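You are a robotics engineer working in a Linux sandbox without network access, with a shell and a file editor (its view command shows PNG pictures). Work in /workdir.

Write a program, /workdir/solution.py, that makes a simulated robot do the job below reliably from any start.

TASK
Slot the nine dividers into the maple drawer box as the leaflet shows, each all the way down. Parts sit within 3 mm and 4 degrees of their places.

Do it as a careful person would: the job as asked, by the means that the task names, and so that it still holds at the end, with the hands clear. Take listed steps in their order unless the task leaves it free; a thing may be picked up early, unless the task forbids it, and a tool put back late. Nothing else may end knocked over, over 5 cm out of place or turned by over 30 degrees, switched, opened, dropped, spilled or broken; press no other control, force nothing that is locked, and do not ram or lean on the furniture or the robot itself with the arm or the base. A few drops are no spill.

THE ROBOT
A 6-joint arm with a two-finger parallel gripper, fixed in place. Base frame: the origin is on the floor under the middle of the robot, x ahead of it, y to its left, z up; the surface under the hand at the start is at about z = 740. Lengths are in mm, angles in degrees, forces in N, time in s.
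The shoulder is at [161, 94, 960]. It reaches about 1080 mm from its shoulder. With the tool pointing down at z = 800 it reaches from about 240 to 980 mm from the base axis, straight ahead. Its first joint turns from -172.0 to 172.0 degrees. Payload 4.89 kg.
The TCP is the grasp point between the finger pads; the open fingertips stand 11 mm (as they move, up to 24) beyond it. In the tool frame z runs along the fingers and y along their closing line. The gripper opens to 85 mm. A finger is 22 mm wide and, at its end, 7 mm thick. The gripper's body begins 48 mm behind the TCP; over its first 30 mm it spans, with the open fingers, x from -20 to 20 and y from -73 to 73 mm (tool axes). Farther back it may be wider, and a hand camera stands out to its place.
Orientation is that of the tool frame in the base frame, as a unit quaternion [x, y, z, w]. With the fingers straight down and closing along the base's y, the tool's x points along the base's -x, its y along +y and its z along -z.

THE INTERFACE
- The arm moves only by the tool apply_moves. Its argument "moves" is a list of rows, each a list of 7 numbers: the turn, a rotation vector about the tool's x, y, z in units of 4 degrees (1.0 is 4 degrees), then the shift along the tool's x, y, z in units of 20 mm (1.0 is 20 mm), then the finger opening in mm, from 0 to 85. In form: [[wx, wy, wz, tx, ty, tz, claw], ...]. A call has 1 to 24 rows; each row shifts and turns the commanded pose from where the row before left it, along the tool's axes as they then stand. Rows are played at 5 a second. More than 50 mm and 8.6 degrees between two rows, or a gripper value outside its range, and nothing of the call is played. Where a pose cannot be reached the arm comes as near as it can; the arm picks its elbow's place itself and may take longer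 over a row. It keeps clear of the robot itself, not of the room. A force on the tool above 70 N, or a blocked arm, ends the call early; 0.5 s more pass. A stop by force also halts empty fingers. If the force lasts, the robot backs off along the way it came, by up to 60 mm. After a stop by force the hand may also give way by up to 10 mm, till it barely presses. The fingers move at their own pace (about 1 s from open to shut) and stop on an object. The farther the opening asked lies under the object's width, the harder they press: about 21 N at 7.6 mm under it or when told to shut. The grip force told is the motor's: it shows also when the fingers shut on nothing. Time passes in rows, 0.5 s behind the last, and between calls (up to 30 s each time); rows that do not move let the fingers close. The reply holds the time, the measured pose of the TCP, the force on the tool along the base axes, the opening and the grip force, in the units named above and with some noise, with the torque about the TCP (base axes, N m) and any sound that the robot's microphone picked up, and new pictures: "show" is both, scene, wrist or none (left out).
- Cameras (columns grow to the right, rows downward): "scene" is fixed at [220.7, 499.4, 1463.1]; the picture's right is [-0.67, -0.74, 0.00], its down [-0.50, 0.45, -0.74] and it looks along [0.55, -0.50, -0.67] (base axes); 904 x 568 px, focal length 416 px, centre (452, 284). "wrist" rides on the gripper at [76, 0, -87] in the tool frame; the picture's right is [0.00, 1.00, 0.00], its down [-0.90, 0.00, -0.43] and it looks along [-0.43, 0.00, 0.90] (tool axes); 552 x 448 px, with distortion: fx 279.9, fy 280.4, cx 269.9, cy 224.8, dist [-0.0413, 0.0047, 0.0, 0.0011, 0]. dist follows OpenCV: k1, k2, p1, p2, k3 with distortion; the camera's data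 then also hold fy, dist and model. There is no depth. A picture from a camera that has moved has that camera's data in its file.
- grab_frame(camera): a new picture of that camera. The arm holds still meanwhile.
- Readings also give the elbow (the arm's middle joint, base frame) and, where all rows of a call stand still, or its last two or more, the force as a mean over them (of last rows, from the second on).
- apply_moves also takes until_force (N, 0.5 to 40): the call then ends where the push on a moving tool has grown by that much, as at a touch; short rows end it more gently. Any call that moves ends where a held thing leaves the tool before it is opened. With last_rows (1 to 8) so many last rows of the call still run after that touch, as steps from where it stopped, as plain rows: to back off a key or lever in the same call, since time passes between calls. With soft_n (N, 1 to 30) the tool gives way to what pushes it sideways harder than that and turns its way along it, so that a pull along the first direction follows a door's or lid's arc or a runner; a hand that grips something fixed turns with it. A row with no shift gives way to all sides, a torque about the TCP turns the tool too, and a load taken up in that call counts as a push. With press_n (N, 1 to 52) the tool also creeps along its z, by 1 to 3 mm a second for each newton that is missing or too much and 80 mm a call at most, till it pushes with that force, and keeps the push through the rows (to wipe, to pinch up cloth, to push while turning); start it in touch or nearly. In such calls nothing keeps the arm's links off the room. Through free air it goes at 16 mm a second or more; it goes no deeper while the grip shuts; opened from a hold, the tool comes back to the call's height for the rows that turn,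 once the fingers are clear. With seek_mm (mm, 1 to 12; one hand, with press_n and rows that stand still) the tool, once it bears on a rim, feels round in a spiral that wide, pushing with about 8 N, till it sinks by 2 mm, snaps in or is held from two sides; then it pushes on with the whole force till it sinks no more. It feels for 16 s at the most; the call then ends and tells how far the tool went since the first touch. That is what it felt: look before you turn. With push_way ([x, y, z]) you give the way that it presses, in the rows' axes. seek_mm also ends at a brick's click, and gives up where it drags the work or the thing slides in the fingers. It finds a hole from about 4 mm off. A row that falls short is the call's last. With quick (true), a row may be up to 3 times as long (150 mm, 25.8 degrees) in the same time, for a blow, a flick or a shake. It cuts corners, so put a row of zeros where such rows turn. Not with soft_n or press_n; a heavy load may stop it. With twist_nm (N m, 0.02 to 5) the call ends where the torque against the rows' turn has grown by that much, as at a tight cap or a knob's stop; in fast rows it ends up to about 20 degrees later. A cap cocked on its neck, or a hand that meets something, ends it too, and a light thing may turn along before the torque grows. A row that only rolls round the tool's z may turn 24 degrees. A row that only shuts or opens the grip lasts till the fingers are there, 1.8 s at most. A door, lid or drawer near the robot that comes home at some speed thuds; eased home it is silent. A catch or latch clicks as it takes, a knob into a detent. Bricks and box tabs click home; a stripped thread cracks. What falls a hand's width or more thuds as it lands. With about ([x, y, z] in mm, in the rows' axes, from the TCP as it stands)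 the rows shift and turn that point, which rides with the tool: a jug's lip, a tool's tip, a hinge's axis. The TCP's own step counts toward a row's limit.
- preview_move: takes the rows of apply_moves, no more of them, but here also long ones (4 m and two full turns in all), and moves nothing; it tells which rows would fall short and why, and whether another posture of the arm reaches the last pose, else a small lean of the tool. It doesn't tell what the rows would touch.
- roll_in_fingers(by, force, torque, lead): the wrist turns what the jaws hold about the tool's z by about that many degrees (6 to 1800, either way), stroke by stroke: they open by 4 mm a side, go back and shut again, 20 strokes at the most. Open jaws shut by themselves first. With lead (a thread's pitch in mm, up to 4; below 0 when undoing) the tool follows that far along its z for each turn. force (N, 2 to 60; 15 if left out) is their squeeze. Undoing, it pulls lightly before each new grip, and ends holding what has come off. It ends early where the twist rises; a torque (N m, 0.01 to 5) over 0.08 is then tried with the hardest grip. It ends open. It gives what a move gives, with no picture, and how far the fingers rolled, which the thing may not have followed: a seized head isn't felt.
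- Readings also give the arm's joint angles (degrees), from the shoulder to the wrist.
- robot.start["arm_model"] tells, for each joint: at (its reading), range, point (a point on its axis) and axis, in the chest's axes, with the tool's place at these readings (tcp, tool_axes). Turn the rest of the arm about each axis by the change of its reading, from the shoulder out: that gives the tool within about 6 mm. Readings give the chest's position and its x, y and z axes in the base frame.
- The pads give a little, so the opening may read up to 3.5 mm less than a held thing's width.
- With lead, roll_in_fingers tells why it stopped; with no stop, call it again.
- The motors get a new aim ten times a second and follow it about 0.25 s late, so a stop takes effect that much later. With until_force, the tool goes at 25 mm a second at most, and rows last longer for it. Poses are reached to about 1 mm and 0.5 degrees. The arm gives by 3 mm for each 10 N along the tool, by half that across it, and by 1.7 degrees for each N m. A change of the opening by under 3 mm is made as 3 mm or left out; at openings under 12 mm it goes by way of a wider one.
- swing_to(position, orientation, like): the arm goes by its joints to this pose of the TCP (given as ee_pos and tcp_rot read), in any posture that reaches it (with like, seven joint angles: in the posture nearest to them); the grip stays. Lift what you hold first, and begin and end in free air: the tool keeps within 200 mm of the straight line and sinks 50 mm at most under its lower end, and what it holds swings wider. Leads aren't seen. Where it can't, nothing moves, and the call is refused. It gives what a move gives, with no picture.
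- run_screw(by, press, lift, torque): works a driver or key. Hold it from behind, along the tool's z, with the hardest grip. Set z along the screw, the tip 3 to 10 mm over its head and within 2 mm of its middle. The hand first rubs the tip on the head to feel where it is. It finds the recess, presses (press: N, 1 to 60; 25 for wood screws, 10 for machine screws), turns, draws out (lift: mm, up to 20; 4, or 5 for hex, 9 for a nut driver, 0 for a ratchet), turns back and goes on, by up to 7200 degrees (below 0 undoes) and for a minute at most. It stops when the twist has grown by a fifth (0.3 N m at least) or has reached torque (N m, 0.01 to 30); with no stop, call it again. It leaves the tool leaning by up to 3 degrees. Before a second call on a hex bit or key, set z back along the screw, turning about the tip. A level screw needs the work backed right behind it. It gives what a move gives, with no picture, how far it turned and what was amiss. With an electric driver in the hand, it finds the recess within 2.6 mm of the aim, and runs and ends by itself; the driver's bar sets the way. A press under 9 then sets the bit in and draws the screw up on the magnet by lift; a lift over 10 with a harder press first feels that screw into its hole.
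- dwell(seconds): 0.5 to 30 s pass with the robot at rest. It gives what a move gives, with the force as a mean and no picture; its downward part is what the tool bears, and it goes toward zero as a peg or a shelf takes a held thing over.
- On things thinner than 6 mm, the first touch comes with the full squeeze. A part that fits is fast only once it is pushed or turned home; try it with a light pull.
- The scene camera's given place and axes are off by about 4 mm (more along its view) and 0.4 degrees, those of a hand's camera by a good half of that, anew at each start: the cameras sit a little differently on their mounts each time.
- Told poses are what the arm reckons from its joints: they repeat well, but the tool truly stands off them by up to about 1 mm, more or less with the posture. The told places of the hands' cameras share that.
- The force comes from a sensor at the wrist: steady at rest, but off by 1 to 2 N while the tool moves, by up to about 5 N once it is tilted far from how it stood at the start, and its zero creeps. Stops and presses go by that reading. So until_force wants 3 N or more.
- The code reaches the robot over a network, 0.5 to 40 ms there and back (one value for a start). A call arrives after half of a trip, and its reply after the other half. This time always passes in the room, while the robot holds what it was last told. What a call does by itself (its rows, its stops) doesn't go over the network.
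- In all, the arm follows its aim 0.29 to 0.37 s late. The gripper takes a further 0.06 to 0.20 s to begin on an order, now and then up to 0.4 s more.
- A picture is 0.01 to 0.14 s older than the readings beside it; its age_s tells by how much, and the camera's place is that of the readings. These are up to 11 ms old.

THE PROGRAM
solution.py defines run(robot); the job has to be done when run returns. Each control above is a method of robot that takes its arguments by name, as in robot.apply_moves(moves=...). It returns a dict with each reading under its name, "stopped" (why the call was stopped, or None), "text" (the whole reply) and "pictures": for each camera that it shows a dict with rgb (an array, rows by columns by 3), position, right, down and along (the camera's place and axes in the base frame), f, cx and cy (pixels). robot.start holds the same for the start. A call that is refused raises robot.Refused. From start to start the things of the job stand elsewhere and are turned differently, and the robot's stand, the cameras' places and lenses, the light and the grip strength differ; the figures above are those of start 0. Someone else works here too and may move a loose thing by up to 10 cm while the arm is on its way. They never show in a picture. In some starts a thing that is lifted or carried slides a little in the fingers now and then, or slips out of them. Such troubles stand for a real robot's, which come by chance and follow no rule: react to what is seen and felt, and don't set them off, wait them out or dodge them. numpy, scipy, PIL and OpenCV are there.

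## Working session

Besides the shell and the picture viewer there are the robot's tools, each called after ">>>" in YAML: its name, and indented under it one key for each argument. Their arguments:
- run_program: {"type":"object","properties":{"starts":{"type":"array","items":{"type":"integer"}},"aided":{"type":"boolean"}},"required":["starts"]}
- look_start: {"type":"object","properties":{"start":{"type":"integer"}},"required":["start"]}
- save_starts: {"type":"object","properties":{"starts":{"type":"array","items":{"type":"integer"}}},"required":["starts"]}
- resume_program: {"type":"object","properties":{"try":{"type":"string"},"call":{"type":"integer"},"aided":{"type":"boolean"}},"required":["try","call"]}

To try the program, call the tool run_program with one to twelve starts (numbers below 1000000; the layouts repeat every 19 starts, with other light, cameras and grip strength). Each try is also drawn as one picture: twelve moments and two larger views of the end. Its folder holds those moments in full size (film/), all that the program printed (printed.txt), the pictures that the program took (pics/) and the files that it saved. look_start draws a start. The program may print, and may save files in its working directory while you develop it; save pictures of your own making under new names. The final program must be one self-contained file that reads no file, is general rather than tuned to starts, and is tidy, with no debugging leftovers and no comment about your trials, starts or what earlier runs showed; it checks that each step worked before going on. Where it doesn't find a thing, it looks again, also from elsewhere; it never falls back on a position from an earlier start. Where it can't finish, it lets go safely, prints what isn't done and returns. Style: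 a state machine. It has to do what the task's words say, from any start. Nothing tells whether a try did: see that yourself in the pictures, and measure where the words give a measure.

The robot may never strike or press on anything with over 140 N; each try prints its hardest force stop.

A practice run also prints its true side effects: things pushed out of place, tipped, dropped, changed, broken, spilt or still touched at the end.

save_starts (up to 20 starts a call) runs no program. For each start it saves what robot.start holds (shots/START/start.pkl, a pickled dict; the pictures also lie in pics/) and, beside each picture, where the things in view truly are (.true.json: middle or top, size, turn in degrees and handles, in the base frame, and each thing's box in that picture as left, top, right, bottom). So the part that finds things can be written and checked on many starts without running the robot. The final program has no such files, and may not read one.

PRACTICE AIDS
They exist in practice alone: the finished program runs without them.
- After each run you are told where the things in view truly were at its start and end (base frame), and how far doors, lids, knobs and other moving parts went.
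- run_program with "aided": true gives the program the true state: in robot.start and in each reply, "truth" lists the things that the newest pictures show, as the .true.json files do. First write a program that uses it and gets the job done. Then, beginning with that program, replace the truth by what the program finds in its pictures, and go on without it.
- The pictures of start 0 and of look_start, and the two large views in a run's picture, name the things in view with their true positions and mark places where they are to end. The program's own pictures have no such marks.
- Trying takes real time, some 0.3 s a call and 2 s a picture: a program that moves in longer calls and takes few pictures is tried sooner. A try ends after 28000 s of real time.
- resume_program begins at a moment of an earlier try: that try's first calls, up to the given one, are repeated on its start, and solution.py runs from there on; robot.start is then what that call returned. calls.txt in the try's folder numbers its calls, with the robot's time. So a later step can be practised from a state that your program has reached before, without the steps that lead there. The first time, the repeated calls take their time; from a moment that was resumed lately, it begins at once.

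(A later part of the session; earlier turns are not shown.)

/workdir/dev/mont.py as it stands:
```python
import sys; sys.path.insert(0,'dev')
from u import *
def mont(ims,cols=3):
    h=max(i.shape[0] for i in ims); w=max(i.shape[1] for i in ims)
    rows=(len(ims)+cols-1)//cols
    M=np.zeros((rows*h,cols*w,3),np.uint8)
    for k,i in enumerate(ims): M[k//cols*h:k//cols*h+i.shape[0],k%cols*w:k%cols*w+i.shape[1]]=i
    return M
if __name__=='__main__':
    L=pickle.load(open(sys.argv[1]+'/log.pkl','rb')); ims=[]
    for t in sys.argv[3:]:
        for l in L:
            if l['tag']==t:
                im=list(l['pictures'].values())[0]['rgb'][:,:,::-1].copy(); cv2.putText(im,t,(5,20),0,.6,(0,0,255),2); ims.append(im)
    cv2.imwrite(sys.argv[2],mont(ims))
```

```bash
cd /workdir && cat dev/parts/30_drawer.py dev/parts/40_dividers.py
```

```text
def guess_drawer(views):
    """Rough poses of the drawer, best first: a yellow well with a rim and a white front."""
    pitch, corner = 4.0, np.array([150.0, -900.0, 0.0])
    ground = grid(corner, (1350, 900, 0), pitch).reshape(301, 451, 3)

    def from_above(height, read):
        total = weight = 0
        for view in views:
            pixels = view.project(ground + Z * (TABLE_Z + height))
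            seen = ndimage.minimum_filter(view.sample(view.free, pixels), 3)
            total, weight = total + read(view, pixels) * seen[..., None], weight + seen[..., None]
        return np.float32(total / np.maximum(weight, 1))

    def yellow(view, pixels):
        return np.clip(view.sample(view.yellowness, pixels) / 0.1, -1, 1)[..., None]

    def lines(view, pixels):
        dx, dy = np.gradient(view.sample(view.logs, pixels), axis=(0, 1))
        tensor = np.stack([(dx * dx - dy * dy).sum(2), (2 * dx * dy).sum(2)], -1)
        return tensor / (norm(tensor, axis=2, keepdims=True) + 0.003)

    well, front = from_above(RIM / 2, yellow)[..., 0], from_above(FRONT[1][2], yellow)[..., 0]
    rim = cv2.GaussianBlur(from_above(RIM, lines), (0, 0), 1.0)
    window = grid((-300, -300, 0), (300, 300, 0), pitch).reshape(151, 151, 3)
    found = []
    for yaw in range(-180, 180, 3):
        x, y, _ = np.moveaxis(carry(pose(turn=-Z * yaw), window), -1, 0)
        out_x, out_y = np.abs(x) - INSIDE[0], np.abs(y) - INSIDE[1]
        out = np.maximum(out_x, out_y)
        band = (out > -3) & (out < WALL + 3)
        edge = band * np.where(out_x > out_y, 1.0, -1.0) / band.sum()
        inside, white = out < 0, (np.abs(x) < FRONT[1][0]) & (np.abs(y + 242) < 9)
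        twice = np.radians(2 * yaw)
        terms = ((well, inside / inside.sum()), (front, -0.5 * white / white.sum()),
                 (rim @ np.float32([np.cos(twice), np.sin(twice)]), 2 * edge))
        score = sum(cv2.filter2D(image, -1, np.float32(kernel), borderType=cv2.BORDER_CONSTANT)
                    for image, kernel in terms)
        at = np.unravel_index(np.argmax(score), score.shape)
        found.append((score[at], pose(ground[at] + Z * TABLE_Z, Z * yaw)))
    guesses = []
    for score, guess in sorted(found, key=lambda entry: -entry[0]):
        if all(norm(offset(guess, other) * (1, 1, 1, 0, 0, 4)) > 80 for other in guesses):
            guesses.append(guess)
    return guesses[:3]


def find_drawer(views):
    """The drawer as these views of the hand camera show it, or None."""
    found = []
    for guess in guess_drawer(views):
        drawer = search(Thing(DRAWER, guess), views, (18, 18, 12, 0, 0, 2.5), 24)
        drawer = fit(drawer, views, (10, 10, 10, 0.2, 0.2, 3), reaches=(4, 3, 2, 2))
        found.append((support(drawer, views), drawer))
    share, drawer = max(found, key=lambda entry: entry[0])
    return drawer if share > 0.6 else None


def calibrate(drawer, views):
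    """The drawer, and the shift and turn by which the hand camera is off its told place.

    The drawer was fitted to the first view, so while the camera's shift is searched for, it
    follows that view's camera.
    """
    first = views[0].told[:3, :3]
    scans = [view.scan(drawer, 16) for view in views]
    rows = np.vstack([scan.slopes @ (first - view.told[:3, :3]) for scan, view in zip(scans, views)])
    shift = vote(rows, np.vstack([scan.peaks for scan in scans]), np.full(3, 10.0))
    mount = np.r_[shift, 0, 0, 0]
    level = frame(drawer.pose[:3, 3] + first @ shift, drawer.pose[:3, 0], Z)
    drawer = Thing(DRAWER, level)
    leeway = np.array([10, 10, 10, 0.005, 0.005, 3, 2, 2, 4, 0.3, 0.3, 0.3])
    for reach in (5, 4, 3, 3, 2, 2):
        rows, misses = [], []
        for view in views:
            view.pose = nudged(view.told, mount)
            scan = view.scan(drawer, reach)
            rows.append(np.hstack([scan.levers(drawer.pose), -scan.levers(view.pose)])[scan.found])
            misses.append(scan.misses[scan.found])
        step = solve(np.vstack(rows), np.concatenate(misses),
                     np.r_[offset(level, drawer.pose), mount], leeway, reach / 4)
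        drawer.pose, mount = nudged(drawer.pose, step[:6]), mount + step[6:]
    for view in views:
        view.pose = nudged(view.told, mount)
    return drawer, mount


def register(view, drawer, others):
    """Take out the arm's small error at this posture, by the drawer's edges in the view."""
    first = view.pose
    for reach in (4, 3, 2, 2):
        scan = view.scan(drawer, reach, others)
        step = solve(-scan.levers(view.pose)[scan.found], scan.misses[scan.found],
                     offset(first, view.pose), np.array([0.7] * 3 + [0.06] * 3), reach / 5)
        view.pose = nudged(view.pose, step)


def has_a_say(view, points, things):
    """Which points the view shows with none of the known dividers in the line of sight."""
    say = view.shows(points, [thing for thing in things if not thing.kind])
    for thing in things:
        if thing.kind:
            cover = Thing(COVERS[KINDS[thing.kind][0]], thing.pose)
            say[say] = np.isinf(cover.first_hit(view.eye, points[say] - view.eye))
    return say


def red_points(points, views, things, slack):
    """The points that look red from all sides, within a slack of so many pixels."""
    votes = np.zeros(len(points), int)
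    for view in views:
        index = np.flatnonzero(has_a_say(view, points, things))
        redness = ndimage.maximum_filter(cv2.blur(view.redness, (2, 2)), 2 * slack + 1)
        seen = view.sample(redness, view.project(points[index]) + 0.5)
        votes[index] += seen > RED
        plain = index[seen < PLAIN]
        points, votes = np.delete(points, plain, 0), np.delete(votes, plain)
    return points[votes >= 3]


def red_lumps(views, drawer, known):
    """Clouds of points, largest first, in which dividers lie that are not known yet."""
    corner = drawer.pose[:3, 3] - (405, 675, 0)
    points = grid(corner + Z * 5.5, corner + (810, 1350, 158.5), 9)
    points = red_points(points, views, [drawer, *known], 4)
    points = (points[:, None] + grid([-3] * 3, [3] * 3, 3)).reshape(-1, 3)
    points = red_points(points, views, [drawer, *known], 1)
    if not len(points):
        return []
    cells = tuple(np.int32((points - points.min(0)) / 6 + 0.1).T)
    filled = np.zeros(np.max(cells, 1) + 1, bool)
    filled[cells] = True
    labels = ndimage.label(filled, np.ones((3, 3, 3)))[0][cells]
    sizes = np.bincount(labels)
    return [points[labels == label] for label in np.argsort(-sizes) if sizes[label] > 150]


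def slabs(lump):
    """Poses and lengths of flat plates in the cloud, the clearest first."""
    chance = np.random.default_rng(0)
    some = lump[chance.permutation(len(lump))[:2500]]
    a, b, c = some[chance.integers(len(some), size=(3, 900))]
    normals = unit(np.cross(b - a, np.vstack([(c - a)[:600], np.tile(Z, (300, 1))])))
    normals[:30] = Z
    gaps = np.abs(normals @ some.T - (normals * a).sum(1, keepdims=True))
    inside = gaps < 4
    merit = inside.sum(1) - 0.7 * ((gaps > 5) & (gaps < 9)).sum(1) - 1e9 * (norm(normals, axis=1) < 0.5)
    for _ in range(3):
        best = np.argmax(merit)
        points = lump[np.abs((lump - a[best]) @ normals[best]) < 4.5]
        if merit[best] < -1e6 or len(points) < 100:
            return
        merit[(inside & inside[best]).sum(1) > 0.5 * inside.sum(1)] = -1e9
        middle = points.mean(0)
        axes = np.linalg.svd(points - middle, full_matrices=False)[2]
        flat = np.int32(((points - middle) @ axes[:2].T + 1000) / 3)
        filled = np.zeros(flat.max(0) + 1, np.uint8)
        filled[tuple(flat.T)] = 1
        labels = ndimage.label(cv2.morphologyEx(filled, cv2.MORPH_CLOSE, np.ones((5, 5))))[0]
        labels = labels[tuple(flat.T)]
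        points = points[labels == np.bincount(labels).argmax()]
        centre, sizes, angle = cv2.minAreaRect(np.float32((points - middle) @ axes[:2].T))
        angle = np.radians(angle + (90 if sizes[1] > sizes[0] else 0))
        along = np.cos(angle) * axes[0] + np.sin(angle) * axes[1]
        yield frame(middle + centre @ axes[:2], along, np.cross(along, axes[2])), sorted(sizes)


def face_points(thing, xs, zs):
    return carry(thing.pose, np.stack(np.broadcast_arrays(xs, 0.0, zs), -1))


def plain_shares(thing, xs, views, others):
    """For each view that shows these stretches of the divider's plane, how much is not red."""
    points = face_points(thing, np.array(xs)[:, None], np.linspace(-25, 25, 9)).reshape(-1, 3)
    shares = []
    for view in views:
        shown = has_a_say(view, points, others)
        if shown.mean() > 0.2:
            shares.append(np.mean(view.sample(view.redness, view.project(points[shown])) < PLAIN))
    return shares


def is_there(thing, views, others):
    """Whether the views show red wood all over the divider's face, and none beyond its ends."""
    end = thing.shape.high[0]
    beyond = [(end + 4, end + 7), (end + 13, end + 16)] if 2 * end < max(BLANKS) else []
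    for way in (-1, 1):
        for xs in (np.linspace(0, end - 3, 16), (end - 6, end - 3)):
            shares = plain_shares(thing, way * np.array(xs), views, others)
            if len(shares) < 2 or np.percentile(shares, 70) > 0.3:
                return False
        for xs in beyond:
            if max(plain_shares(thing, way * np.array(xs), views, others), default=0) < 0.6:
                return False
    return support(thing, views, others) > 0.6


def read_notches(blank, views, others):
    """The divider of this outline, by where its notches are, and how sure that is."""
    length = 2 * blank.shape.high[0]

    def contrast(x, z):
        points = face_points(blank, x + np.array([0, -1.5, 1.5, -8, 8])[:, None],
                             z * np.linspace(3, 11, 5))
        marks = []
        for view in views:
            ray = unit(carry(inv(blank.pose), view.eye) - X * x)
            shown = view.shows(points.reshape(-1, 3), others).reshape(5, 5).all(0)
            if abs(ray[1]) > 0.25 and abs(ray[0]) < 1.2 * abs(ray[1]) and shown.sum() > 1:
                colours = view.sample(view.logs, view.project(points[:, shown]))
                apart = norm(colours[:3, None] - colours[3:], axis=-1).min(1).max(0)
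                marks.append(np.median(apart))
        return np.mean(sorted(marks)[-2:]) if marks else np.nan

    readings = []
    for kind, (size, notches, opens) in KINDS.items():
        for sx, sz in itertools.product((1, -1) if kind != "full" else (1,), (1, -1)):
            if size == length:
                places = {(sx * notch, sz * opens) for notch in notches}
                turned = blank.pose @ np.diag([sx, sx * sz, sz, 1])
                readings.append((Thing(SHAPES[kind], turned, kind), places))
    marks = {place: contrast(*place) for place in set().union(*(places for _, places in readings))}
    evidence = {place: np.nan_to_num(np.clip(mark / 0.25 - 1, -1, 1)) for place, mark in marks.items()}
    scores = np.array([sum(evidence[place] for place in places) for _, places in readings])
    second, first = np.argsort(scores)[-2:]
    return readings[first][0], scores[first] - scores[second]


def seeds(place, wide, long):
    """Blank dividers that may fill a plate of this pose and size."""
    if abs(place[2, 1]) < 0.2:
        place = frame(place[:3, 3], place[:3, 0], np.cross(place[:3, 0], place[:3, 1] * (1, 1, 0)))
    for length in sorted(BLANKS, key=lambda length: abs(np.log(length / long)))[:2]:
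        if 0.55 < length / long < 1.9:
            along, across = abs(length - long) / 2, abs(HEIGHT - wide) / 2
            yield [Thing(BLANKS[length], place @ pose((x, 0, z)))
                   for x in ((0,) if along < 10 else (-along, along))
                   for z in ((0,) if across < 5 else (-across, 0, across))]


def settle(blank, views, others):
    """How well the blank divider meets the edges in the views at best, and where."""
    swing = 250 / blank.shape.high[0]
    blank = search(blank, views, (10, 5, 7, 7, swing, swing), 12, others, by_outline=True)
    blank = fit(blank, views, (5, 5, 5, 5, 3, 3), others, (3, 3, 2))
    return support(blank, views, others), blank


def explain(lump, views, others):
    """A divider that lies in the cloud and how sure its way round is, or None."""
    views = [view for view in views if view.shows(lump[::10], others[:1]).mean() > 0.15]
    for place, sizes in slabs(lump):
        for blanks in seeds(place, *sizes):
            tries = [settle(blank, views, others) for blank in blanks]
            tries.append(settle(max(tries, key=lambda entry: entry[0])[1], views, others))
            share, blank = max(tries, key=lambda entry: entry[0])
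            if is_there(blank, views, others) and not any(overlap(blank, o) for o in others):
                divider, sureness = read_notches(blank, views, others)
                return fit(divider, views, (2, 2, 2, 2, 1, 1), others, (2, 2)), sureness
    return None


def overlap(divider, other):
    """Whether the divider would share much of its room with the other thing."""
    points = grid(divider.shape.low * (1, 0, 1), divider.shape.high * (1, 0, 1), 8)
    return np.mean(other.distance(carry(divider.pose, points)) < 1) > 0.25


def find_dividers(views, drawer, known):
    """Dividers besides the known ones, each with its sureness, and the red lumps left over."""
    found, barren = {}, []
    while len(known) + len(found) < len(LEAFLET):
        before = len(found)
        lumps = red_lumps(views, drawer, [*known, *found])[:8]
        for lump in lumps:
            if len(lump) in barren or len(known) + len(found) == len(LEAFLET):
                continue
            result = explain(lump, views, [drawer, *known, *found])
            if result:
                found[result[0]] = result[1]
            else:
                barren.append(len(lump))
        if len(found) == before:
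            return found, lumps
    return found, []


def matches(divider, view, others=(), width=0.7):
    """How well a view from above meets the divider's long edges, and its ends and notches."""
    scan = view.scan(divider, 1 + 1.5 * width, others)
    hits = scan.found * np.exp(-(scan.misses / width) ** 2)
    slopes = np.abs(scan.slopes @ divider.pose[:3, :3])
    ends = slopes[:, 0] > slopes[:, 1]
    return hits[~ends].sum() / max((~ends).sum(), 20), hits[ends].sum() / max(ends.sum(), 6)


def see_held(expected, view, tool):
    """The divider between the fingers, where it may have slid or swung, and how well it matches."""
    pads = tool @ pose(Z * 7)

    def score(divider, width=0.35):
        sides, ends = matches(divider, view, (), width)
        slide = offset(pads, divider.pose @ inv(expected.pose) @ pads)
        return sides + ends / 2 - 0.005 * norm(slide)

    def refine(start, shift, swing):
        return fit(start, [view], (shift, 2, shift, 0.2, swing, 0.3), reaches=(4, 3, 2, 2, 2))

    still = refine(expected, 1.5, 0.4)
    starts = [still.at(pads @ pose((x, 0, z), Y * swing) @ inv(pads) @ still.pose)
              for x in (-3, 0, 3) for z in (-2, 1, 4, 7) for swing in np.arange(-13.5, 14, 1.5)]
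    starts.sort(key=lambda start: -score(start, 2.0))
    moved = max((refine(start, 10, 10) for start in starts[:14]), key=score)
    seen = moved if score(moved) > score(still) + 0.05 else still
    return seen, score(seen)
```

```bash
cd /workdir && cat dev/parts/50_arm.py dev/parts/60_plan.py
```

```text
# ----------------------------------------------------------------------------------- moving

class Kinematics:
    """The arm's joints, from the model that the robot gives at its start."""

    def __init__(self, start):
        model = start["arm_model"]
        chest = pose(start["chest position"])
        chest[:3, :3] = np.transpose(start["chest axes"])
        self.used = np.flatnonzero(norm(model["axis"], axis=1) > 0.5)
        self.at = np.array(model["at"])[self.used]
        self.points = carry(chest, model["point"])[self.used]
        self.axes = unit(np.array(model["axis"])[self.used] @ chest[:3, :3].T)
        x, _, z = np.array(model["tool_axes"])
        self.tool = chest @ frame(model["tcp"], x, z)
        margins = np.array([5, 5, 9, 5, 5, 4])[:, None] * (1, -1)
        self.limits = np.array(model["range"])[self.used] + margins

    def forward(self, angles):
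        """The tool's pose, and how it moves with each joint."""
        moved, points, axes = np.eye(4), [], []
        for point, axis, angle in zip(self.points, self.axes, angles - self.at):
            points.append(carry(moved, point))
            axes.append(moved[:3, :3] @ axis)
            joint = pose(turn=axis * angle)
            joint[:3, 3] = point - joint[:3, :3] @ point
            moved = moved @ joint
        tool = moved @ self.tool
        return tool, np.hstack([np.radians(np.cross(axes, tool[:3, 3] - points)), axes]).T

    def solve(self, target):
        """Joint angles for this pose in the posture of the start, or None if there are none."""
        angles = self.at.copy()
        bearings = [np.arctan2(*(p[:3, 3] - self.points[0])[1::-1]) for p in (self.tool, target)]
        angles[0] += np.degrees(bearings[1] - bearings[0])
        for _ in range(25):
            tool, rates = self.forward(angles)
            miss = np.r_[target[:3, 3] - tool[:3, 3], turn_of(target @ inv(tool))]
            if np.abs(miss).max() < 0.3:
                angles[5] = (angles[5] + 180) % 360 - 180
                inside = (angles > self.limits[:, 0]) & (angles < self.limits[:, 1])
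                return angles if inside.all() and 20 < angles[4] * np.sign(self.at[4]) < 160 else None
            step = np.linalg.solve(rates.T @ rates + 1e-4 * np.eye(6), rates.T @ miss)
            angles += step * min(1, 30 / np.abs(step[:5]).max())
            angles[2] = max(angles[2], self.limits[2, 0] - 4)
        return None


def route(start, end, twist, shares, about):
    """Tool poses on the way, on which the point about runs straight and the turn is twist."""
    lean = turn_of(pose(turn=-Z * twist) @ end @ inv(start))
    first, last = carry(start, about), carry(end, about)
    way = []
    for share in shares:
        step = pose(turn=Z * twist * share) @ pose(turn=lean * share) @ start
        step[:3, 3] += first + (last - first) * share - carry(step, about)
        way.append(step)
    return way


class Arm:
    """The robot, moved by poses.  Rows count from the commanded pose, which is kept as aim."""

    def __init__(self, robot):
        self.robot = robot
        self.kinematics = Kinematics(robot.start)
        self.opening = robot.start["grip_width"]
        self.mount = np.zeros(6)
        self.camera_readings = []
        self.note(robot.start)
        self.aim = self.pose

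    def note(self, reply):
        self.reply = reply
        turn = Rotation.from_quat(reply["tcp_rot"]).as_rotvec(degrees=True)
        self.pose = pose(reply["ee_pos"], turn)
        self.width = reply["grip_width"]
        self.force = np.array(reply.get("mean force", reply["ft_force"]))
        self.joints = np.array(reply["joint angles"])[self.kinematics.used]
        picture = reply.get("pictures", {}).get("wrist")
        if picture:
            self.camera_readings.append(offset(self.pose, told_pose(picture)))

    @property
    def camera(self):
        """The hand camera's pose on the tool."""
        return nudged(nudged(np.eye(4), np.mean(self.camera_readings, 0)), self.mount)

    def reaches(self, target):
        return self.kinematics.solve(target) is not None

    def twist(self, start, end):
        """The turn about the upright from start to end that the last joint has room for."""
        turn = Rotation.from_matrix((end @ inv(start))[:3, :3]).as_quat()
        twist = (np.degrees(2 * np.arctan2(turn[2], turn[3])) + 180) % 360 - 180
        first = self.joints if start is self.aim else self.kinematics.solve(start)
        last = self.kinematics.solve(end)
        if first is None or last is None:
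            return twist
        change = last - first
        return twist + 360 * round((change[0] - change[5] - twist) / 360)

    def play(self, way, look=False, **guard):
        """Go through these poses, one a row; tells whether nothing stopped the arm."""
        for first in range(0, len(way), 24):
            poses = [self.aim, *way[first:first + 24]]
            steps = [offset(a, b) for a, b in zip(poses, poses[1:])]
            if look and first + 24 >= len(way):
                guard["show"] = "wrist"
            rows = [[*step[3:] / 4, *step[:3] / 20, self.opening] for step in steps]
            self.note(self.robot.apply_moves(moves=np.array(rows).tolist(), **guard))
            if self.reply["stopped"]:
                self.aim = self.pose
                return False
            self.aim = nudged(poses[-1], 0.2 * offset(poses[-1], self.pose))
        return True

    def go(self, target, opening=None, pace=44.0, about=(0, 0, 0), look=False, **guard):
        """Move to the pose, by at most pace mm a row; tells whether nothing stopped the arm."""
        self.opening = self.opening if opening is None else opening
        twist = self.twist(self.aim, target)
        sketch = route(self.aim, target, twist, np.linspace(0, 1, 9), about)
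        steps = np.array([offset(a, b) for a, b in zip(sketch, sketch[1:])])
        shift, turn = norm(steps.reshape(8, 2, 3), axis=2).max(0)
        rows = 8 * max(shift / pace, turn / 7.5)
        ease = 0 if guard else 0.4
        shares = np.linspace(0, 1, int(rows * (1 + ease)) + 2)
        shares -= ease * np.sin(2 * np.pi * shares) / (2 * np.pi)
        return self.play(route(self.aim, target, twist, [*shares[1:], 1, 1], about), look, **guard)

    def rest(self, opening=None, rows=3, look=False):
        """Stand still, while the fingers go to the opening."""
        self.opening = self.opening if opening is None else opening
        return self.play([self.aim] * rows, look)

    def view(self):
        """What the hand camera shows now."""
        if "wrist" not in self.reply.get("pictures", {}) or self.reply["stopped"]:
            self.rest(rows=2, look=True)
        view = View(self.reply["pictures"]["wrist"], self.width)
        view.pose = nudged(view.told, self.mount)
        return view

    def viewpoint(self, eye, target, side):
        """A tool pose that shows the target from as near to the eye as the arm reaches."""
        home = self.kinematics.points[0] * (1, 1, 0) + Z * eye[2] + unit(eye * (1, 1, 0)) * 520
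        for share in np.linspace(0, 1, 16):
            place = eye + (home - eye) * share
            tool = frame(place, side, unit(target - place) + 0.1 * side)
            tool = tool @ pose(-self.camera[:3, 3])
            if self.reaches(tool):
                return tool
        return None


# --------------------------------------------------------------------------------- planning

SLIT = 16.0          # opening with which the fingers pass over a divider's faces
BITE = 10.0          # the TCP takes a divider this far under its top edge
LEVELS = (RIM + 22, FRONT[1][2] + 20)     # heights over the table at which dividers are carried
TABLE = Thing(Shape([((0, -2000, -50), (2000, 2000, 0))]), pose(Z * TABLE_Z))
BACKSTAGE = Shape([((INSIDE[0] + 75, -450, 0), (700, 450, 300))])    # where the leaflet stands


@dataclass
class Transfer:
    """How a divider gets to a goal: the tool's pose on it, and the height that it is carried at."""
    divider: Thing
    grip: np.ndarray
    goal: np.ndarray
    level: float

    def over(self, place):
        """The tool's pose with the divider at its carrying height over this place."""
        return raised(place, TABLE_Z + self.level - self.divider.at(place).lowest) @ self.grip


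def seats(drawer, step):
    """The poses in which a divider fills the place that this step of the leaflet gives it."""
    kind, x, y, turn = LEAFLET[step]
    turns = (turn, turn + 180) if kind == "full" else (turn,)
    return [drawer.pose @ pose((x, y, FLOOR + HEIGHT / 2), Z * angle) for angle in turns]


def is_clear(thing, obstacles, margin):
    return all(thing.gap(obstacle) > margin for obstacle in obstacles)


def face_grips(kind, eye):
    """Tool poses on a divider's top edge, with their costs.

    From the eye, the hand camera's place on the tool, an end's face or a notch's root has to
    show, since that tells how the divider sits in the fingers.
    """
    length, notches, opens = KINDS[kind]
    notches = notches if opens > 0 else ()
    marks, slant, leeway = (notches, 10, 3.5) if notches else ((-length / 2, length / 2), 20, 9)
    marks = np.array([(x, 0, HEIGHT / 2) for x in marks])
    reach = min(length / 2 - 18, 90)
    grips = []
    for x in np.arange(-reach, reach + 1, 3):
        if all(abs(x - notch) > 16 for notch in notches):
            for side, lean in itertools.product((1, -1), (0, -7, 7, -14, 14, -21, 21, -30, 30)):
                grip = pose((x, 0, HEIGHT / 2 - BITE), Y * lean) @ frame((0, 0, 0), side * X, -Z)
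                rays = carry(grip, eye) - marks
                misses = np.abs(np.degrees(np.arctan2(side * rays[:, 0], rays[:, 2])) - slant)
                miss = misses[carry(inv(grip), marks)[:, 0] > 28].min(initial=90) / leeway
                if miss < 1:
                    grips.append((3 * miss + abs(x) / 30 + abs(lean) / 3, grip))
    return grips


class Planner:
    """Chooses grips and ways that the arm reaches and that keep clear of the things around."""

    def __init__(self, arm, drawer, dividers):
        self.arm = arm
        self.obstacles = [TABLE, drawer, *dividers]
        self.backstage = Thing(BACKSTAGE, frame(drawer.pose[:3, 3], X, Z))

    def has_room(self, tool, opening, divider):
        hand = Thing(hand_shape(opening), tool)
        others = [thing for thing in self.obstacles if thing is not divider]
        return is_clear(hand, others, 1.5) and is_clear(hand, [self.backstage], 0)

    def way_is_free(self, transfer):
        start, end = transfer.over(transfer.divider.pose), transfer.over(transfer.goal)
        if not (self.arm.reaches(start) and self.arm.reaches(end)):
            return False
        others = [thing for thing in self.obstacles if thing is not transfer.divider]
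        way = route(start, end, self.arm.twist(start, end), np.linspace(0, 1, 16), (0, 0, 0))
        return all(is_clear(transfer.divider.at(tool @ inv(transfer.grip)), [*others, self.backstage], 14)
                   and self.has_room(tool, SLIT, transfer.divider) for tool in way)

    def seating(self, divider, goals):
        """The transfer that takes a standing divider straight to one of the goals, or None."""
        options = []
        grips = face_grips(divider.kind, self.arm.camera[:3, 3])
        for goal, (cost, grip) in itertools.product(goals, grips):
            facing = (goal @ grip)[0, 0] + 0.5 * (divider.pose @ grip)[0, 0]
            options.append((cost + facing, grip, goal))
        for _, grip, goal in sorted(options, key=lambda option: option[0]):
            ends = divider.pose @ grip, goal @ grip
            if all(self.arm.reaches(tool) and self.has_room(tool, SLIT, divider) for tool in ends):
                for level in LEVELS:
                    if self.way_is_free(Transfer(divider, grip, goal, level)):
                        return Transfer(divider, grip, goal, level)
        return None
```

```bash
cd /workdir && cat dev/parts/70_job.py; cat dev/build.py dev/logger.py dev/lib.py dev/t11.py
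```

```text
# ---------------------------------------------------------------------------------- the job

# places of the hand camera: eye, the point looked at (both from the drawer), and the camera's side
OVERHEAD = ((-80, 0, 370), (-30, 0), -X)
ROUND = (
    ((-60, -230, 370), (-30, -300), -X), ((-40, -400, 370), (20, -400), -X),
    ((-90, -560, 330), (-40, -330), -X), ((-230, -380, 370), (-150, -350), -X),
    ((-220, -130, 370), (-190, -100), -X), ((-350, 0, 330), (-130, 0), -X),
    ((-220, 130, 370), (-190, 100), -X), ((-230, 380, 370), (-150, 350), -X),
    ((-90, 560, 330), (-40, 330), -X), ((-40, 370, 370), (20, 370), -X),
    ((-60, 200, 370), (-30, 280), -X), ((-20, 150, 330), (-20, 60), Y),
    ((-20, -150, 330), (-20, -60), -Y),
)
INSPECTION = (
    ((-20, -230, 280), (-20, -60), -Y), ((-200, -100, 270), (-20, -80), -X),
    ((-200, 100, 270), (-20, 80), -X), ((-20, 230, 280), (-20, 60), Y),
)
HOVER = RIM - FLOOR + 4          # height over its seat at which a divider is lined up
ENTERED = RIM - FLOOR - 10       # height at which its ends are in their grooves
NUDGES = ((1, 0), (-1, 0), (0.5, 1), (0.5, -1), (2, 0), (-2, 0))     # along and across, after a snag


class State(enum.Enum):
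    SURVEY = enum.auto()
    PLAN = enum.auto()
    LOCATE = enum.auto()
    GRASP = enum.auto()
    CARRY = enum.auto()
    ALIGN = enum.auto()
    INSERT = enum.auto()
    RELEASE = enum.auto()
    INSPECT = enum.auto()
    GIVE_UP = enum.auto()
    DONE = enum.auto()


def corner_misses(divider, goal):
    """How far the divider's two lower corners are from their places, in the goal's axes."""
    corners = divider.shape.high * np.array([(-1, 0, -1), (1, 0, -1)])
    return carry(inv(goal) @ divider.pose, corners) - corners


class Job:
    """The state machine: each state is a method that acts, checks, and names the next state."""

    def __init__(self, robot):
        self.robot = robot
        self.arm = Arm(robot)
        self.drawer = None
        self.loose = []
        self.seated = []
        self.transfer = None
        self.slack = np.eye(4)
        self.snags = []
        self.visits = collections.Counter()

    def advance(self, state):
        self.visits[state, len(self.seated)] += 1
        trace("==", state.name, len(self.seated), self.arm.reply["time_s"]) #dev
        if state is not State.GIVE_UP and self.visits[state, len(self.seated)] > 8:
            return State.GIVE_UP
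        try:
            return getattr(self, state.name.lower())()
        except self.robot.Refused as refusal:
            print("The robot refused a move:", refusal)
            return State.DONE if state is State.GIVE_UP else State.GIVE_UP

    # -- helpers

    @property
    def holding(self):
        return self.arm.opening == 0 and self.arm.width > THICK / 2

    def rise(self):
        """Take the hand straight up till it is above the things on the table."""
        missing = TABLE_Z + LEVELS[0] + 20 - Thing(hand_shape(SLIT), self.arm.pose).lowest
        if missing > 5:
            self.arm.go(raised(self.arm.aim, missing))

    def look(self, middle, stations):
        """Views of the hand camera from these places round a point on the table."""
        self.rise()
        views = []
        for eye, target, side in stations:
            tool = self.arm.viewpoint(middle + eye, middle + (*target, 0), side)
            if tool is not None:
                self.arm.go(tool, 0, look=True)
                views.append(self.arm.view())
        return views

    def see_grip(self, view):
        """Note how the divider sits in the fingers now; gives it, or None if it is not seen there."""
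        transfer = self.transfer
        tool = view.pose @ inv(self.arm.camera)
        held, score = see_held(transfer.divider.at(tool @ inv(transfer.grip)), view, tool)
        trace("held", offset(tool @ inv(transfer.grip), held.pose), score, self.arm.width, truth_of(self.arm.reply, held)) #dev
        if not self.holding or score < 0.7:
            return None
        transfer.grip = inv(held.pose) @ tool
        return held

    def see_drawer(self, view, held):
        """Note by how much the arm's reckoning is off the drawer here; tells whether it is seen."""
        first, others = view.pose, [*self.seated, *self.loose, held]
        register(view, self.drawer, others)
        self.slack = first @ inv(view.pose)
        trace("drawer", offset(first, view.pose), support(self.drawer, [view], others)) #dev
        return support(self.drawer, [view], others) > 0.6

    def tool_for(self, place):
        """The tool's pose that brings the held divider to this pose by the drawer."""
        return self.slack @ place @ self.transfer.grip

    def put_back(self):
        """Stand a divider that is still held where it was taken from, and let go."""
        transfer = self.transfer
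        if self.holding:
            self.arm.go(raised(self.arm.aim, max(0, transfer.over(transfer.goal)[2, 3] - self.arm.pose[2, 3])))
            self.arm.go(transfer.over(transfer.divider.pose))
            self.arm.go(raised(transfer.divider.pose, -2) @ transfer.grip, until_force=5)
        self.arm.rest(SLIT)
        self.rise()
        return State.SURVEY

    # -- states

    def survey(self):
        """Find the drawer, calibrate the hand camera on it, and find the dividers."""
        scene = View(self.robot.grab_frame(camera="scene")["pictures"]["scene"])
        guesses = guess_drawer([scene, self.arm.view()])
        for guess in ([self.drawer.pose] if self.drawer else []) + guesses:
            views = self.look(guess[:3, 3], [OVERHEAD])
            drawer = views and find_drawer(views)
            if drawer:
                break
        else:
            return State.SURVEY
        views += self.look(drawer.pose[:3, 3], ROUND)
        self.drawer, self.arm.mount = calibrate(drawer, views)
        self.seated = [divider.at(seats(self.drawer, step)[0]) for step, divider in enumerate(self.seated)]
        found, lumps = find_dividers(views, self.drawer, self.seated)
        self.loose = list(found)
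        trace("drawer", offset(np.eye(4), self.drawer.pose), self.arm.mount, [(len(l), l.mean(0).round()) for l in lumps]) #dev
        for d in found: trace("  ", d.kind, offset(self.drawer.pose, d.pose), found[d]) #dev
        return State.PLAN

    def plan(self):
        """Choose the divider for the leaflet's next step, and the grip on it."""
        step = len(self.seated)
        if step == len(LEAFLET):
            return State.INSPECT
        planner = Planner(self.arm, self.drawer, self.loose + self.seated)
        fitting = [divider for divider in self.loose if divider.kind == LEAFLET[step][0]]
        for divider in sorted(fitting, key=lambda divider: -norm(divider.pose[:2, 3])):
            self.transfer = divider.pose[2, 2] > 0.8 and planner.seating(divider, seats(self.drawer, step))
            if self.transfer:
                self.snags = []
                return State.LOCATE
        return State.GIVE_UP

    def locate(self):
        """Look at the divider from over its grip, to see that it is still there."""
        divider = self.transfer.divider
        self.rise()
        self.arm.go(self.transfer.over(divider.pose), SLIT, look=True)
        view = self.arm.view()
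        others = [self.drawer, *(thing for thing in self.loose + self.seated if thing is not divider)]
        seen = search(divider, [view], (3, 3, 0, 0, 0, 0.7), 9, others)
        seen = fit(seen, [view], (2, 3, 0.4, 0.3, 0.2, 1), others, expected=divider.pose)
        sides, ends = matches(seen, view, others)
        trace("locate", offset(divider.pose, seen.pose), sides, ends, offset(divider.pose, divider.pose @ self.transfer.grip)) #dev
        if sides < 0.5 or ends < 0.2:
            return State.SURVEY
        divider.pose = seen.pose
        return State.GRASP

    def grasp(self):
        """Go down over the divider's top edge and shut the fingers on it."""
        tool = self.transfer.divider.pose @ self.transfer.grip
        self.arm.go(raised(tool, 42))
        if self.arm.go(tool, until_force=6):
            self.arm.rest(0, rows=4)
            trace("grasp", self.arm.width, self.arm.force, offset(tool, self.arm.pose)) #dev
            if self.holding and self.arm.width < THICK + 2:
                self.loose.remove(self.transfer.divider)
                self.transfer.grip = inv(self.transfer.divider.pose) @ self.arm.pose
                return State.CARRY
        self.arm.rest(SLIT)
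        return State.SURVEY

    def carry(self):
        """Lift the divider, level it if it slid, and take it over its goal."""
        transfer = self.transfer
        for place in (transfer.divider.pose, transfer.divider.pose, transfer.goal):
            if norm(offset(self.arm.pose, transfer.over(place))) > 2.5:
                self.arm.go(transfer.over(place), look=True)
                trace("carried", self.arm.reply["stopped"], self.arm.pose[:3, 3], [l for l in self.arm.reply["text"].split("\n") if "heard" in l]) #dev
                if not self.see_grip(self.arm.view()):
                    print("LOST", len(self.seated), self.arm.reply["time_s"], (self.arm.pose[:3, 3] - self.drawer.pose[:3, 3]).round(), self.arm.reply["stopped"], self.arm.width) #dev
                    return self.put_back()
        return State.ALIGN

    def align(self):
        """Line the divider up just over its grooves."""
        along, across = NUDGES[(len(self.snags) - 1) % len(NUDGES)] if self.snags else (0, 0)
        along *= -self.snags[0] if self.snags else 0
        self.aim = self.transfer.goal @ pose((along, across, 0))
        hover = raised(self.aim, HOVER)
        for _ in range(5):
            view = self.arm.view()
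            held = self.see_grip(view)
            if not held or not self.see_drawer(view, held):
                return self.put_back()
            misses = corner_misses(held, self.slack @ hover)
            trace("misses", misses.ravel()) #dev
            if np.abs(misses[:, :2]).max() < 1.8 and np.abs(misses[:, 2]).max() < 2.5:
                break
            self.arm.go(self.tool_for(hover), pace=15, look=True)
        return State.INSERT

    def insert(self):
        """Lower the divider into its grooves and on to the floor; a snag stops the tool early."""
        arm = self.arm
        if arm.go(self.tool_for(raised(self.aim, ENTERED)), pace=5, until_force=4):
            arm.go(self.tool_for(raised(self.aim, -3)), pace=5, until_force=8)
        height = (arm.pose - self.tool_for(self.aim))[2, 3]
        trace("in", height, arm.force, str(arm.reply["stopped"])[:40]) #dev
        if not self.holding:
            return self.put_back()
        if height < 2:
            return State.RELEASE
        print("SNAG", len(self.seated), height.round(1)) #dev
        before = self.transfer.grip
        arm.go(raised(arm.aim, HOVER + 12 - height), pace=10, look=True)
        self.see_grip(arm.view())
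        self.snags.append(1 if turn_of(before @ inv(self.transfer.grip))[1] < 0 else -1)
        return State.ALIGN

    def release(self):
        """Let go, and see from above that the divider stayed in its seat."""
        transfer = self.transfer
        self.arm.rest(SLIT)
        self.arm.go(raised(self.arm.aim, LEVELS[0] - FLOOR), look=True)
        view = self.arm.view()
        divider, others = transfer.divider.at(transfer.goal), [self.drawer, *self.seated]
        register(view, self.drawer, [divider, *self.seated])
        seen = fit(divider, [view], (1, 1, 1, 0.5, 0.3, 0.3), others)
        trace("released", offset(divider.pose, seen.pose), np.array(matches(seen, view, others))) #dev
        if matches(seen, view, others)[0] < 0.5:
            return State.SURVEY
        self.seated.append(divider)
        return State.PLAN

    def inspect(self):
        """Look at the finished work from all sides."""
        views = self.look(self.drawer.pose[:3, 3], INSPECTION)
        for view in views:
            register(view, self.drawer, self.seated)
        for divider in self.seated:
            others = [self.drawer, *(other for other in self.seated if other is not divider)]
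            seen = fit(divider, views, (2, 2, 3, 1, 1, 1), others)
            trace("end", divider.kind, corner_misses(seen, divider.pose).ravel(), support(seen, views, others)) #dev
        print("All nine dividers are seated.")
        return State.DONE

    def give_up(self):
        """Let go safely and tell what is left to do."""
        if self.transfer:
            self.put_back()
        left = [kind for kind, *_ in LEAFLET[len(self.seated):]]
        print("Not done. These dividers are not seated:", ", ".join(left))
        return State.DONE


def run(robot):
    job, state = Job(robot), State.SURVEY
    while state is not State.DONE:
        state = job.advance(state)
import glob,sys,re
src=''.join(open(f).read() for f in sorted(glob.glob('/workdir/dev/parts/*.py')))
if len(sys.argv)>1 and sys.argv[1]=='final':
    src=''.join(l for l in src.splitlines(True) if not l.rstrip().endswith('#dev')).rstrip()+'\n'
else:
    for f in sys.argv[1:]: src+=open(f).read()
    src+='\n_TRACE=[]\ndef trace(*a): _TRACE.append(" ".join(str(np.round(x,2)) if isinstance(x,(np.ndarray,float)) else str(x) for x in a))\nnp.set_printoptions(suppress=True,linewidth=200)\n'+open('/workdir/dev/logger.py').read()
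open('/workdir/solution.py','w').write(src); compile(src,'solution.py','exec'); print(len(src.splitlines()),'lines')


# ---- development only
import pickle as _pickle, traceback as _tb
def truth_of(reply, thing):
    ts=[t for t in reply.get('truth',[]) if 'divider' in t['name'] and t['size'][0]==2*thing.shape.high[0]]
    if not ts: return ''
    t=min(ts,key=lambda t:norm(t['centre']-thing.pose[:3,3])); rise=abs(thing.pose[2,0])*t['size'][0]
    return f"| err {np.round(thing.pose[:3,3]-t['centre'],1)} rise {rise:.0f}/{t['foot_top_z'][1]-t['foot_top_z'][0]-56:.0f} yaw {t['yaw']} tilt {t['tilt']}"
_run = run
class _Logged:
    def __init__(self, robot):
        self._r = robot; self.start = robot.start; self.Refused = robot.Refused; self.log = [('start', {}, robot.start)]
    def __getattr__(self, name):
        def call(**kw):
            r = getattr(self._r, name)(**kw); self.log.append((name, kw, r)); return r
        return call
def run(robot):
    r = _Logged(robot)
    try: _run(r)
    except Exception: print('CRASH', _tb.format_exc())
    print('cpu',round(__import__('time').process_time()))
    _pickle.dump(r.log, open('log.pkl', 'wb'))
    open('trace.txt', 'w').write('\n'.join(_TRACE))
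import glob,sys,pickle,json,time
sys.path.insert(0,'/workdir/dev')
for _f in sorted(glob.glob('/workdir/dev/parts/*.py')): exec(compile(open(_f).read(),_f,'exec'))
np.set_printoptions(precision=2,suppress=True,linewidth=170)
from mont import mont
def bgr(p): return np.ascontiguousarray(p['rgb'][:,:,::-1])
def truth_box(tr):
    m=[t for t in tr if t['name'].startswith('maple')]
    if not m:
        t=[t for t in tr if t['name'].startswith('full')][0]; return pose([t['centre'][0]+35,t['centre'][1]-290,740])
    t=m[0]
    return pose([t['centre'][0],t['centre'][1]+28,740])
def draw(view,things,s=2,reach=2,others=(),by_outline=False):
    im=cv2.resize(np.clip(view.colours[:,:,::-1],0,255).astype(np.uint8),None,fx=s,fy=s,interpolation=cv2.INTER_CUBIC)
    for t in things:
        sc=view.scan(t,reach,[o for o in list(things)+list(others) if o is not t],by_outline)
        px=(view.project(sc.points)+.5)*s-.5
        for p,e,f in zip(px,sc.misses,sc.found): cv2.circle(im,(int(round(p[0])),int(round(p[1]))),1 if s>1 else 0,(255,0,0) if not f else (0,255,0) if abs(e)<.8 else (0,0,255),-1)
    return im

VERB=[False]
def trace(*a):
    if VERB[0]: print(*[np.round(x,2) if isinstance(x,(np.ndarray,float)) else x for x in a])
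def views_of(L):
    return [View(r['pictures']['wrist'],r['grip_width']) for n,k,r in L[1:] if 'wrist' in r.get('pictures',{})]
def true_pose(t):
    return pose(t['centre'],[0,0,t['yaw']])
from lib import *
class R: pass
for k in range(19):
    r=R(); r.start=pickle.load(open(f'shots/{k}/start.pkl','rb')); arm=Arm(r)
    tr=json.load(open(glob.glob(f'shots/{k}/pics/*scene.true.json')[0])); tr=tr if isinstance(tr,list) else tr['things']
    B=truth_box(tr); dr=Thing(DRAWER,B)
    rel=[('first long',-173,0,90),('second long',-209,0,-90),('full',-35,290,0),('medium',-35,390,0),('medium',-35,340,0),('short',45,-410,0),('short',45,-355,0),('short',-105,-410,0),('short',-105,-355,0)]
    loose=[Thing(SHAPES[a],B@pose((x,y,33),Z*t),a) for a,x,y,t in rel]; seated=[]; out=[]; t0=time.time()
    for step in range(9):
        d=loose[0]; P=Planner(arm,dr,loose+seated); T=P.seating(d,seats(dr,step))
        if T is None: out.append('NONE'); g=seats(dr,step)[0]
        else:
            g=T.goal; a,b=T.over(d.pose),T.over(g); tool=g@T.grip
            out.append(f"{T.grip[0,3]:.0f}/{np.degrees(np.arcsin(tool[0,2])) if step>1 else np.degrees(np.arcsin(tool[1,2])):.0f}/{'n' if tool[0,0]<0 else 'f'}/{arm.twist(a,b):.0f}/{T.level:.0f}")
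        loose.pop(0); seated.append(d.at(g))
    print(k,B[:2,3],*out,round(time.time()-t0,1))
```

```bash
cd /workdir && python3 dev/t11.py; ls runs; ls dev
```

```text
0 [735. 110.] -3/0/f/0/118 -9/0/n/180/118 -78/0/n/0/94 -42/0/n/0/94 42/0/n/-180/94 -0/0/n/0/118 -0/0/n/0/118 -0/0/n/180/118 -0/0/n/180/118 0.9
1 [835.  10.] -3/0/f/0/118 -9/0/n/180/118 -78/0/n/0/94 -42/0/n/0/94 42/0/n/-180/94 -12/0/n/0/118 -0/0/n/0/118 -0/0/n/180/118 -0/0/n/180/118 0.9
2 [785. 160.] -3/0/f/0/118 -9/0/n/180/118 -78/0/n/0/94 -42/0/n/0/94 42/0/n/-180/94 -0/0/n/0/118 -0/0/n/0/118 -0/0/n/180/118 -0/0/n/180/118 0.8
3 [685. 160.] -3/0/f/0/118 -9/0/n/180/118 -78/0/n/0/94 -42/0/n/0/94 42/0/n/-180/94 -0/0/n/0/118 -0/0/n/0/118 -0/0/n/180/118 -0/0/n/180/118 0.8
4 [835.  60.] -3/0/f/0/118 -9/0/n/180/118 -78/0/n/0/94 -42/0/n/0/94 42/0/n/-180/94 -0/0/n/0/118 -0/0/n/0/118 -0/0/n/180/118 -0/0/n/180/118 0.9
5 [785. 110.] -3/0/f/0/118 -6/0/n/180/118 -78/0/n/0/94 -42/0/n/0/94 42/0/n/-180/94 -0/0/n/0/118 -0/0/n/0/118 -0/0/n/180/118 -0/0/n/180/118 0.9
6 [785. 110.] -3/0/f/0/118 -9/0/n/180/118 -78/0/n/0/94 -42/0/n/0/94 44/0/n/-180/94 -0/0/n/0/118 -0/0/n/0/118 2/0/n/180/118 2/0/n/180/118 0.8
7 [785. 110.] -3/0/f/0/118 -9/0/n/180/118 -78/0/n/0/94 -42/0/n/0/94 42/0/n/-180/94 -0/0/n/0/118 -0/0/n/0/118 -0/0/n/180/118 -0/0/n/180/118 0.9
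8 [885. 110.] -3/0/f/0/118 -9/0/n/180/118 -78/0/n/0/94 -42/0/n/0/94 -42/0/f/-180/94 12/7/n/0/118 -4/0/n/0/118 8/0/n/180/118 2/0/n/180/118 1.2
9 [785. 160.] -3/0/f/0/118 -6/0/n/180/118 -78/0/n/0/94 -42/0/n/0/94 42/0/n/-180/94 -0/0/n/0/118 -0/0/n/0/118 -0/0/n/180/118 -0/0/n/180/118 0.9
10 [685. 110.] -3/0/f/0/118 -9/0/n/180/118 -78/0/n/0/94 -42/0/n/0/94 42/0/n/-180/94 -0/0/n/0/118 -0/0/n/0/118 -0/0/n/180/118 -0/0/n/180/118 0.9
11 [685. 110.] -3/0/f/0/118 -9/0/n/180/118 -78/0/n/0/94 -42/0/n/0/94 42/0/n/-180/94 -0/0/n/0/118 -0/0/n/0/118 -0/0/n/180/118 -0/0/n/180/118 0.9
12 [735. 160.] -3/0/f/0/118 -9/0/n/180/118 -78/0/n/0/94 -42/0/n/0/94 42/0/n/-180/94 -0/0/n/0/118 -0/0/n/0/118 -0/0/n/180/118 -0/0/n/180/118 0.8
13 [685. 110.] 0/0/f/0/118 -9/0/n/180/118 -78/0/n/0/94 -42/0/n/0/94 44/0/n/-180/94 -0/0/n/0/118 -0/0/n/0/118 2/0/n/180/118 2/0/n/180/118 0.9
14 [735.  60.] -3/0/f/0/118 -9/0/n/180/118 -78/0/n/0/94 -42/0/n/0/94 44/0/n/-180/94 -0/0/n/0/118 -0/0/n/0/118 2/0/n/180/118 2/0/n/180/118 0.9
15 [785.  60.] -3/0/f/0/118 -9/0/n/180/118 -78/0/n/0/94 -42/0/n/0/94 42/0/n/-180/94 -0/0/n/0/118 -0/0/n/0/118 -0/0/n/180/118 -0/0/n/180/118 0.9
16 [685. 110.] -3/0/f/0/118 -9/0/n/180/118 -78/0/n/0/94 -42/0/n/0/94 42/0/n/-180/94 -0/0/n/0/118 -0/0/n/0/118 -0/0/n/180/118 -0/0/n/180/118 0.9
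17 [885.  60.] -3/0/f/0/118 -6/0/n/180/118 -78/0/n/0/94 -42/0/n/0/94 -42/0/f/-180/94 NONE 12/7/n/0/118 6/0/n/180/118 2/0/n/180/118 1.4
18 [885. 160.] -3/0/f/0/118 -9/0/n/180/118 -78/0/n/0/94 -36/7/n/0/94 NONE -4/0/n/0/118 -0/0/n/0/118 -12/7/n/180/118 6/0/n/180/118 1.6
002_start1
004_start0
005_start0
006_start0
007_start0
008_start0
008_start1
008_start2
008_start3
008_start4
008_start8
009_start10
009_start11
009_start12
009_start13
009_start5
009_start6
009_start7
009_start9
010_start0
010_start1
010_start13
010_start16
010_start17
010_start18
010_start2
010_start3
010_start4
010_start5
010_start8
010_start9
011_start0
012_start0
012_start18
aided_hack.py
build.py
col.pkl
geo.py
hov.pkl
hov2.pkl
lib.py
logger.py
mont.py
parts
r1.py
show.py
t1.py
t10.py
t11.py
t12.py
t13.py
t14.py
t15.py
t16.py
t17.py
t2.py
t3.py
t4.py
t5.py
t6.py
t7.py
t8.py
t9.py
tr.py
u.py
x_survey.py
```

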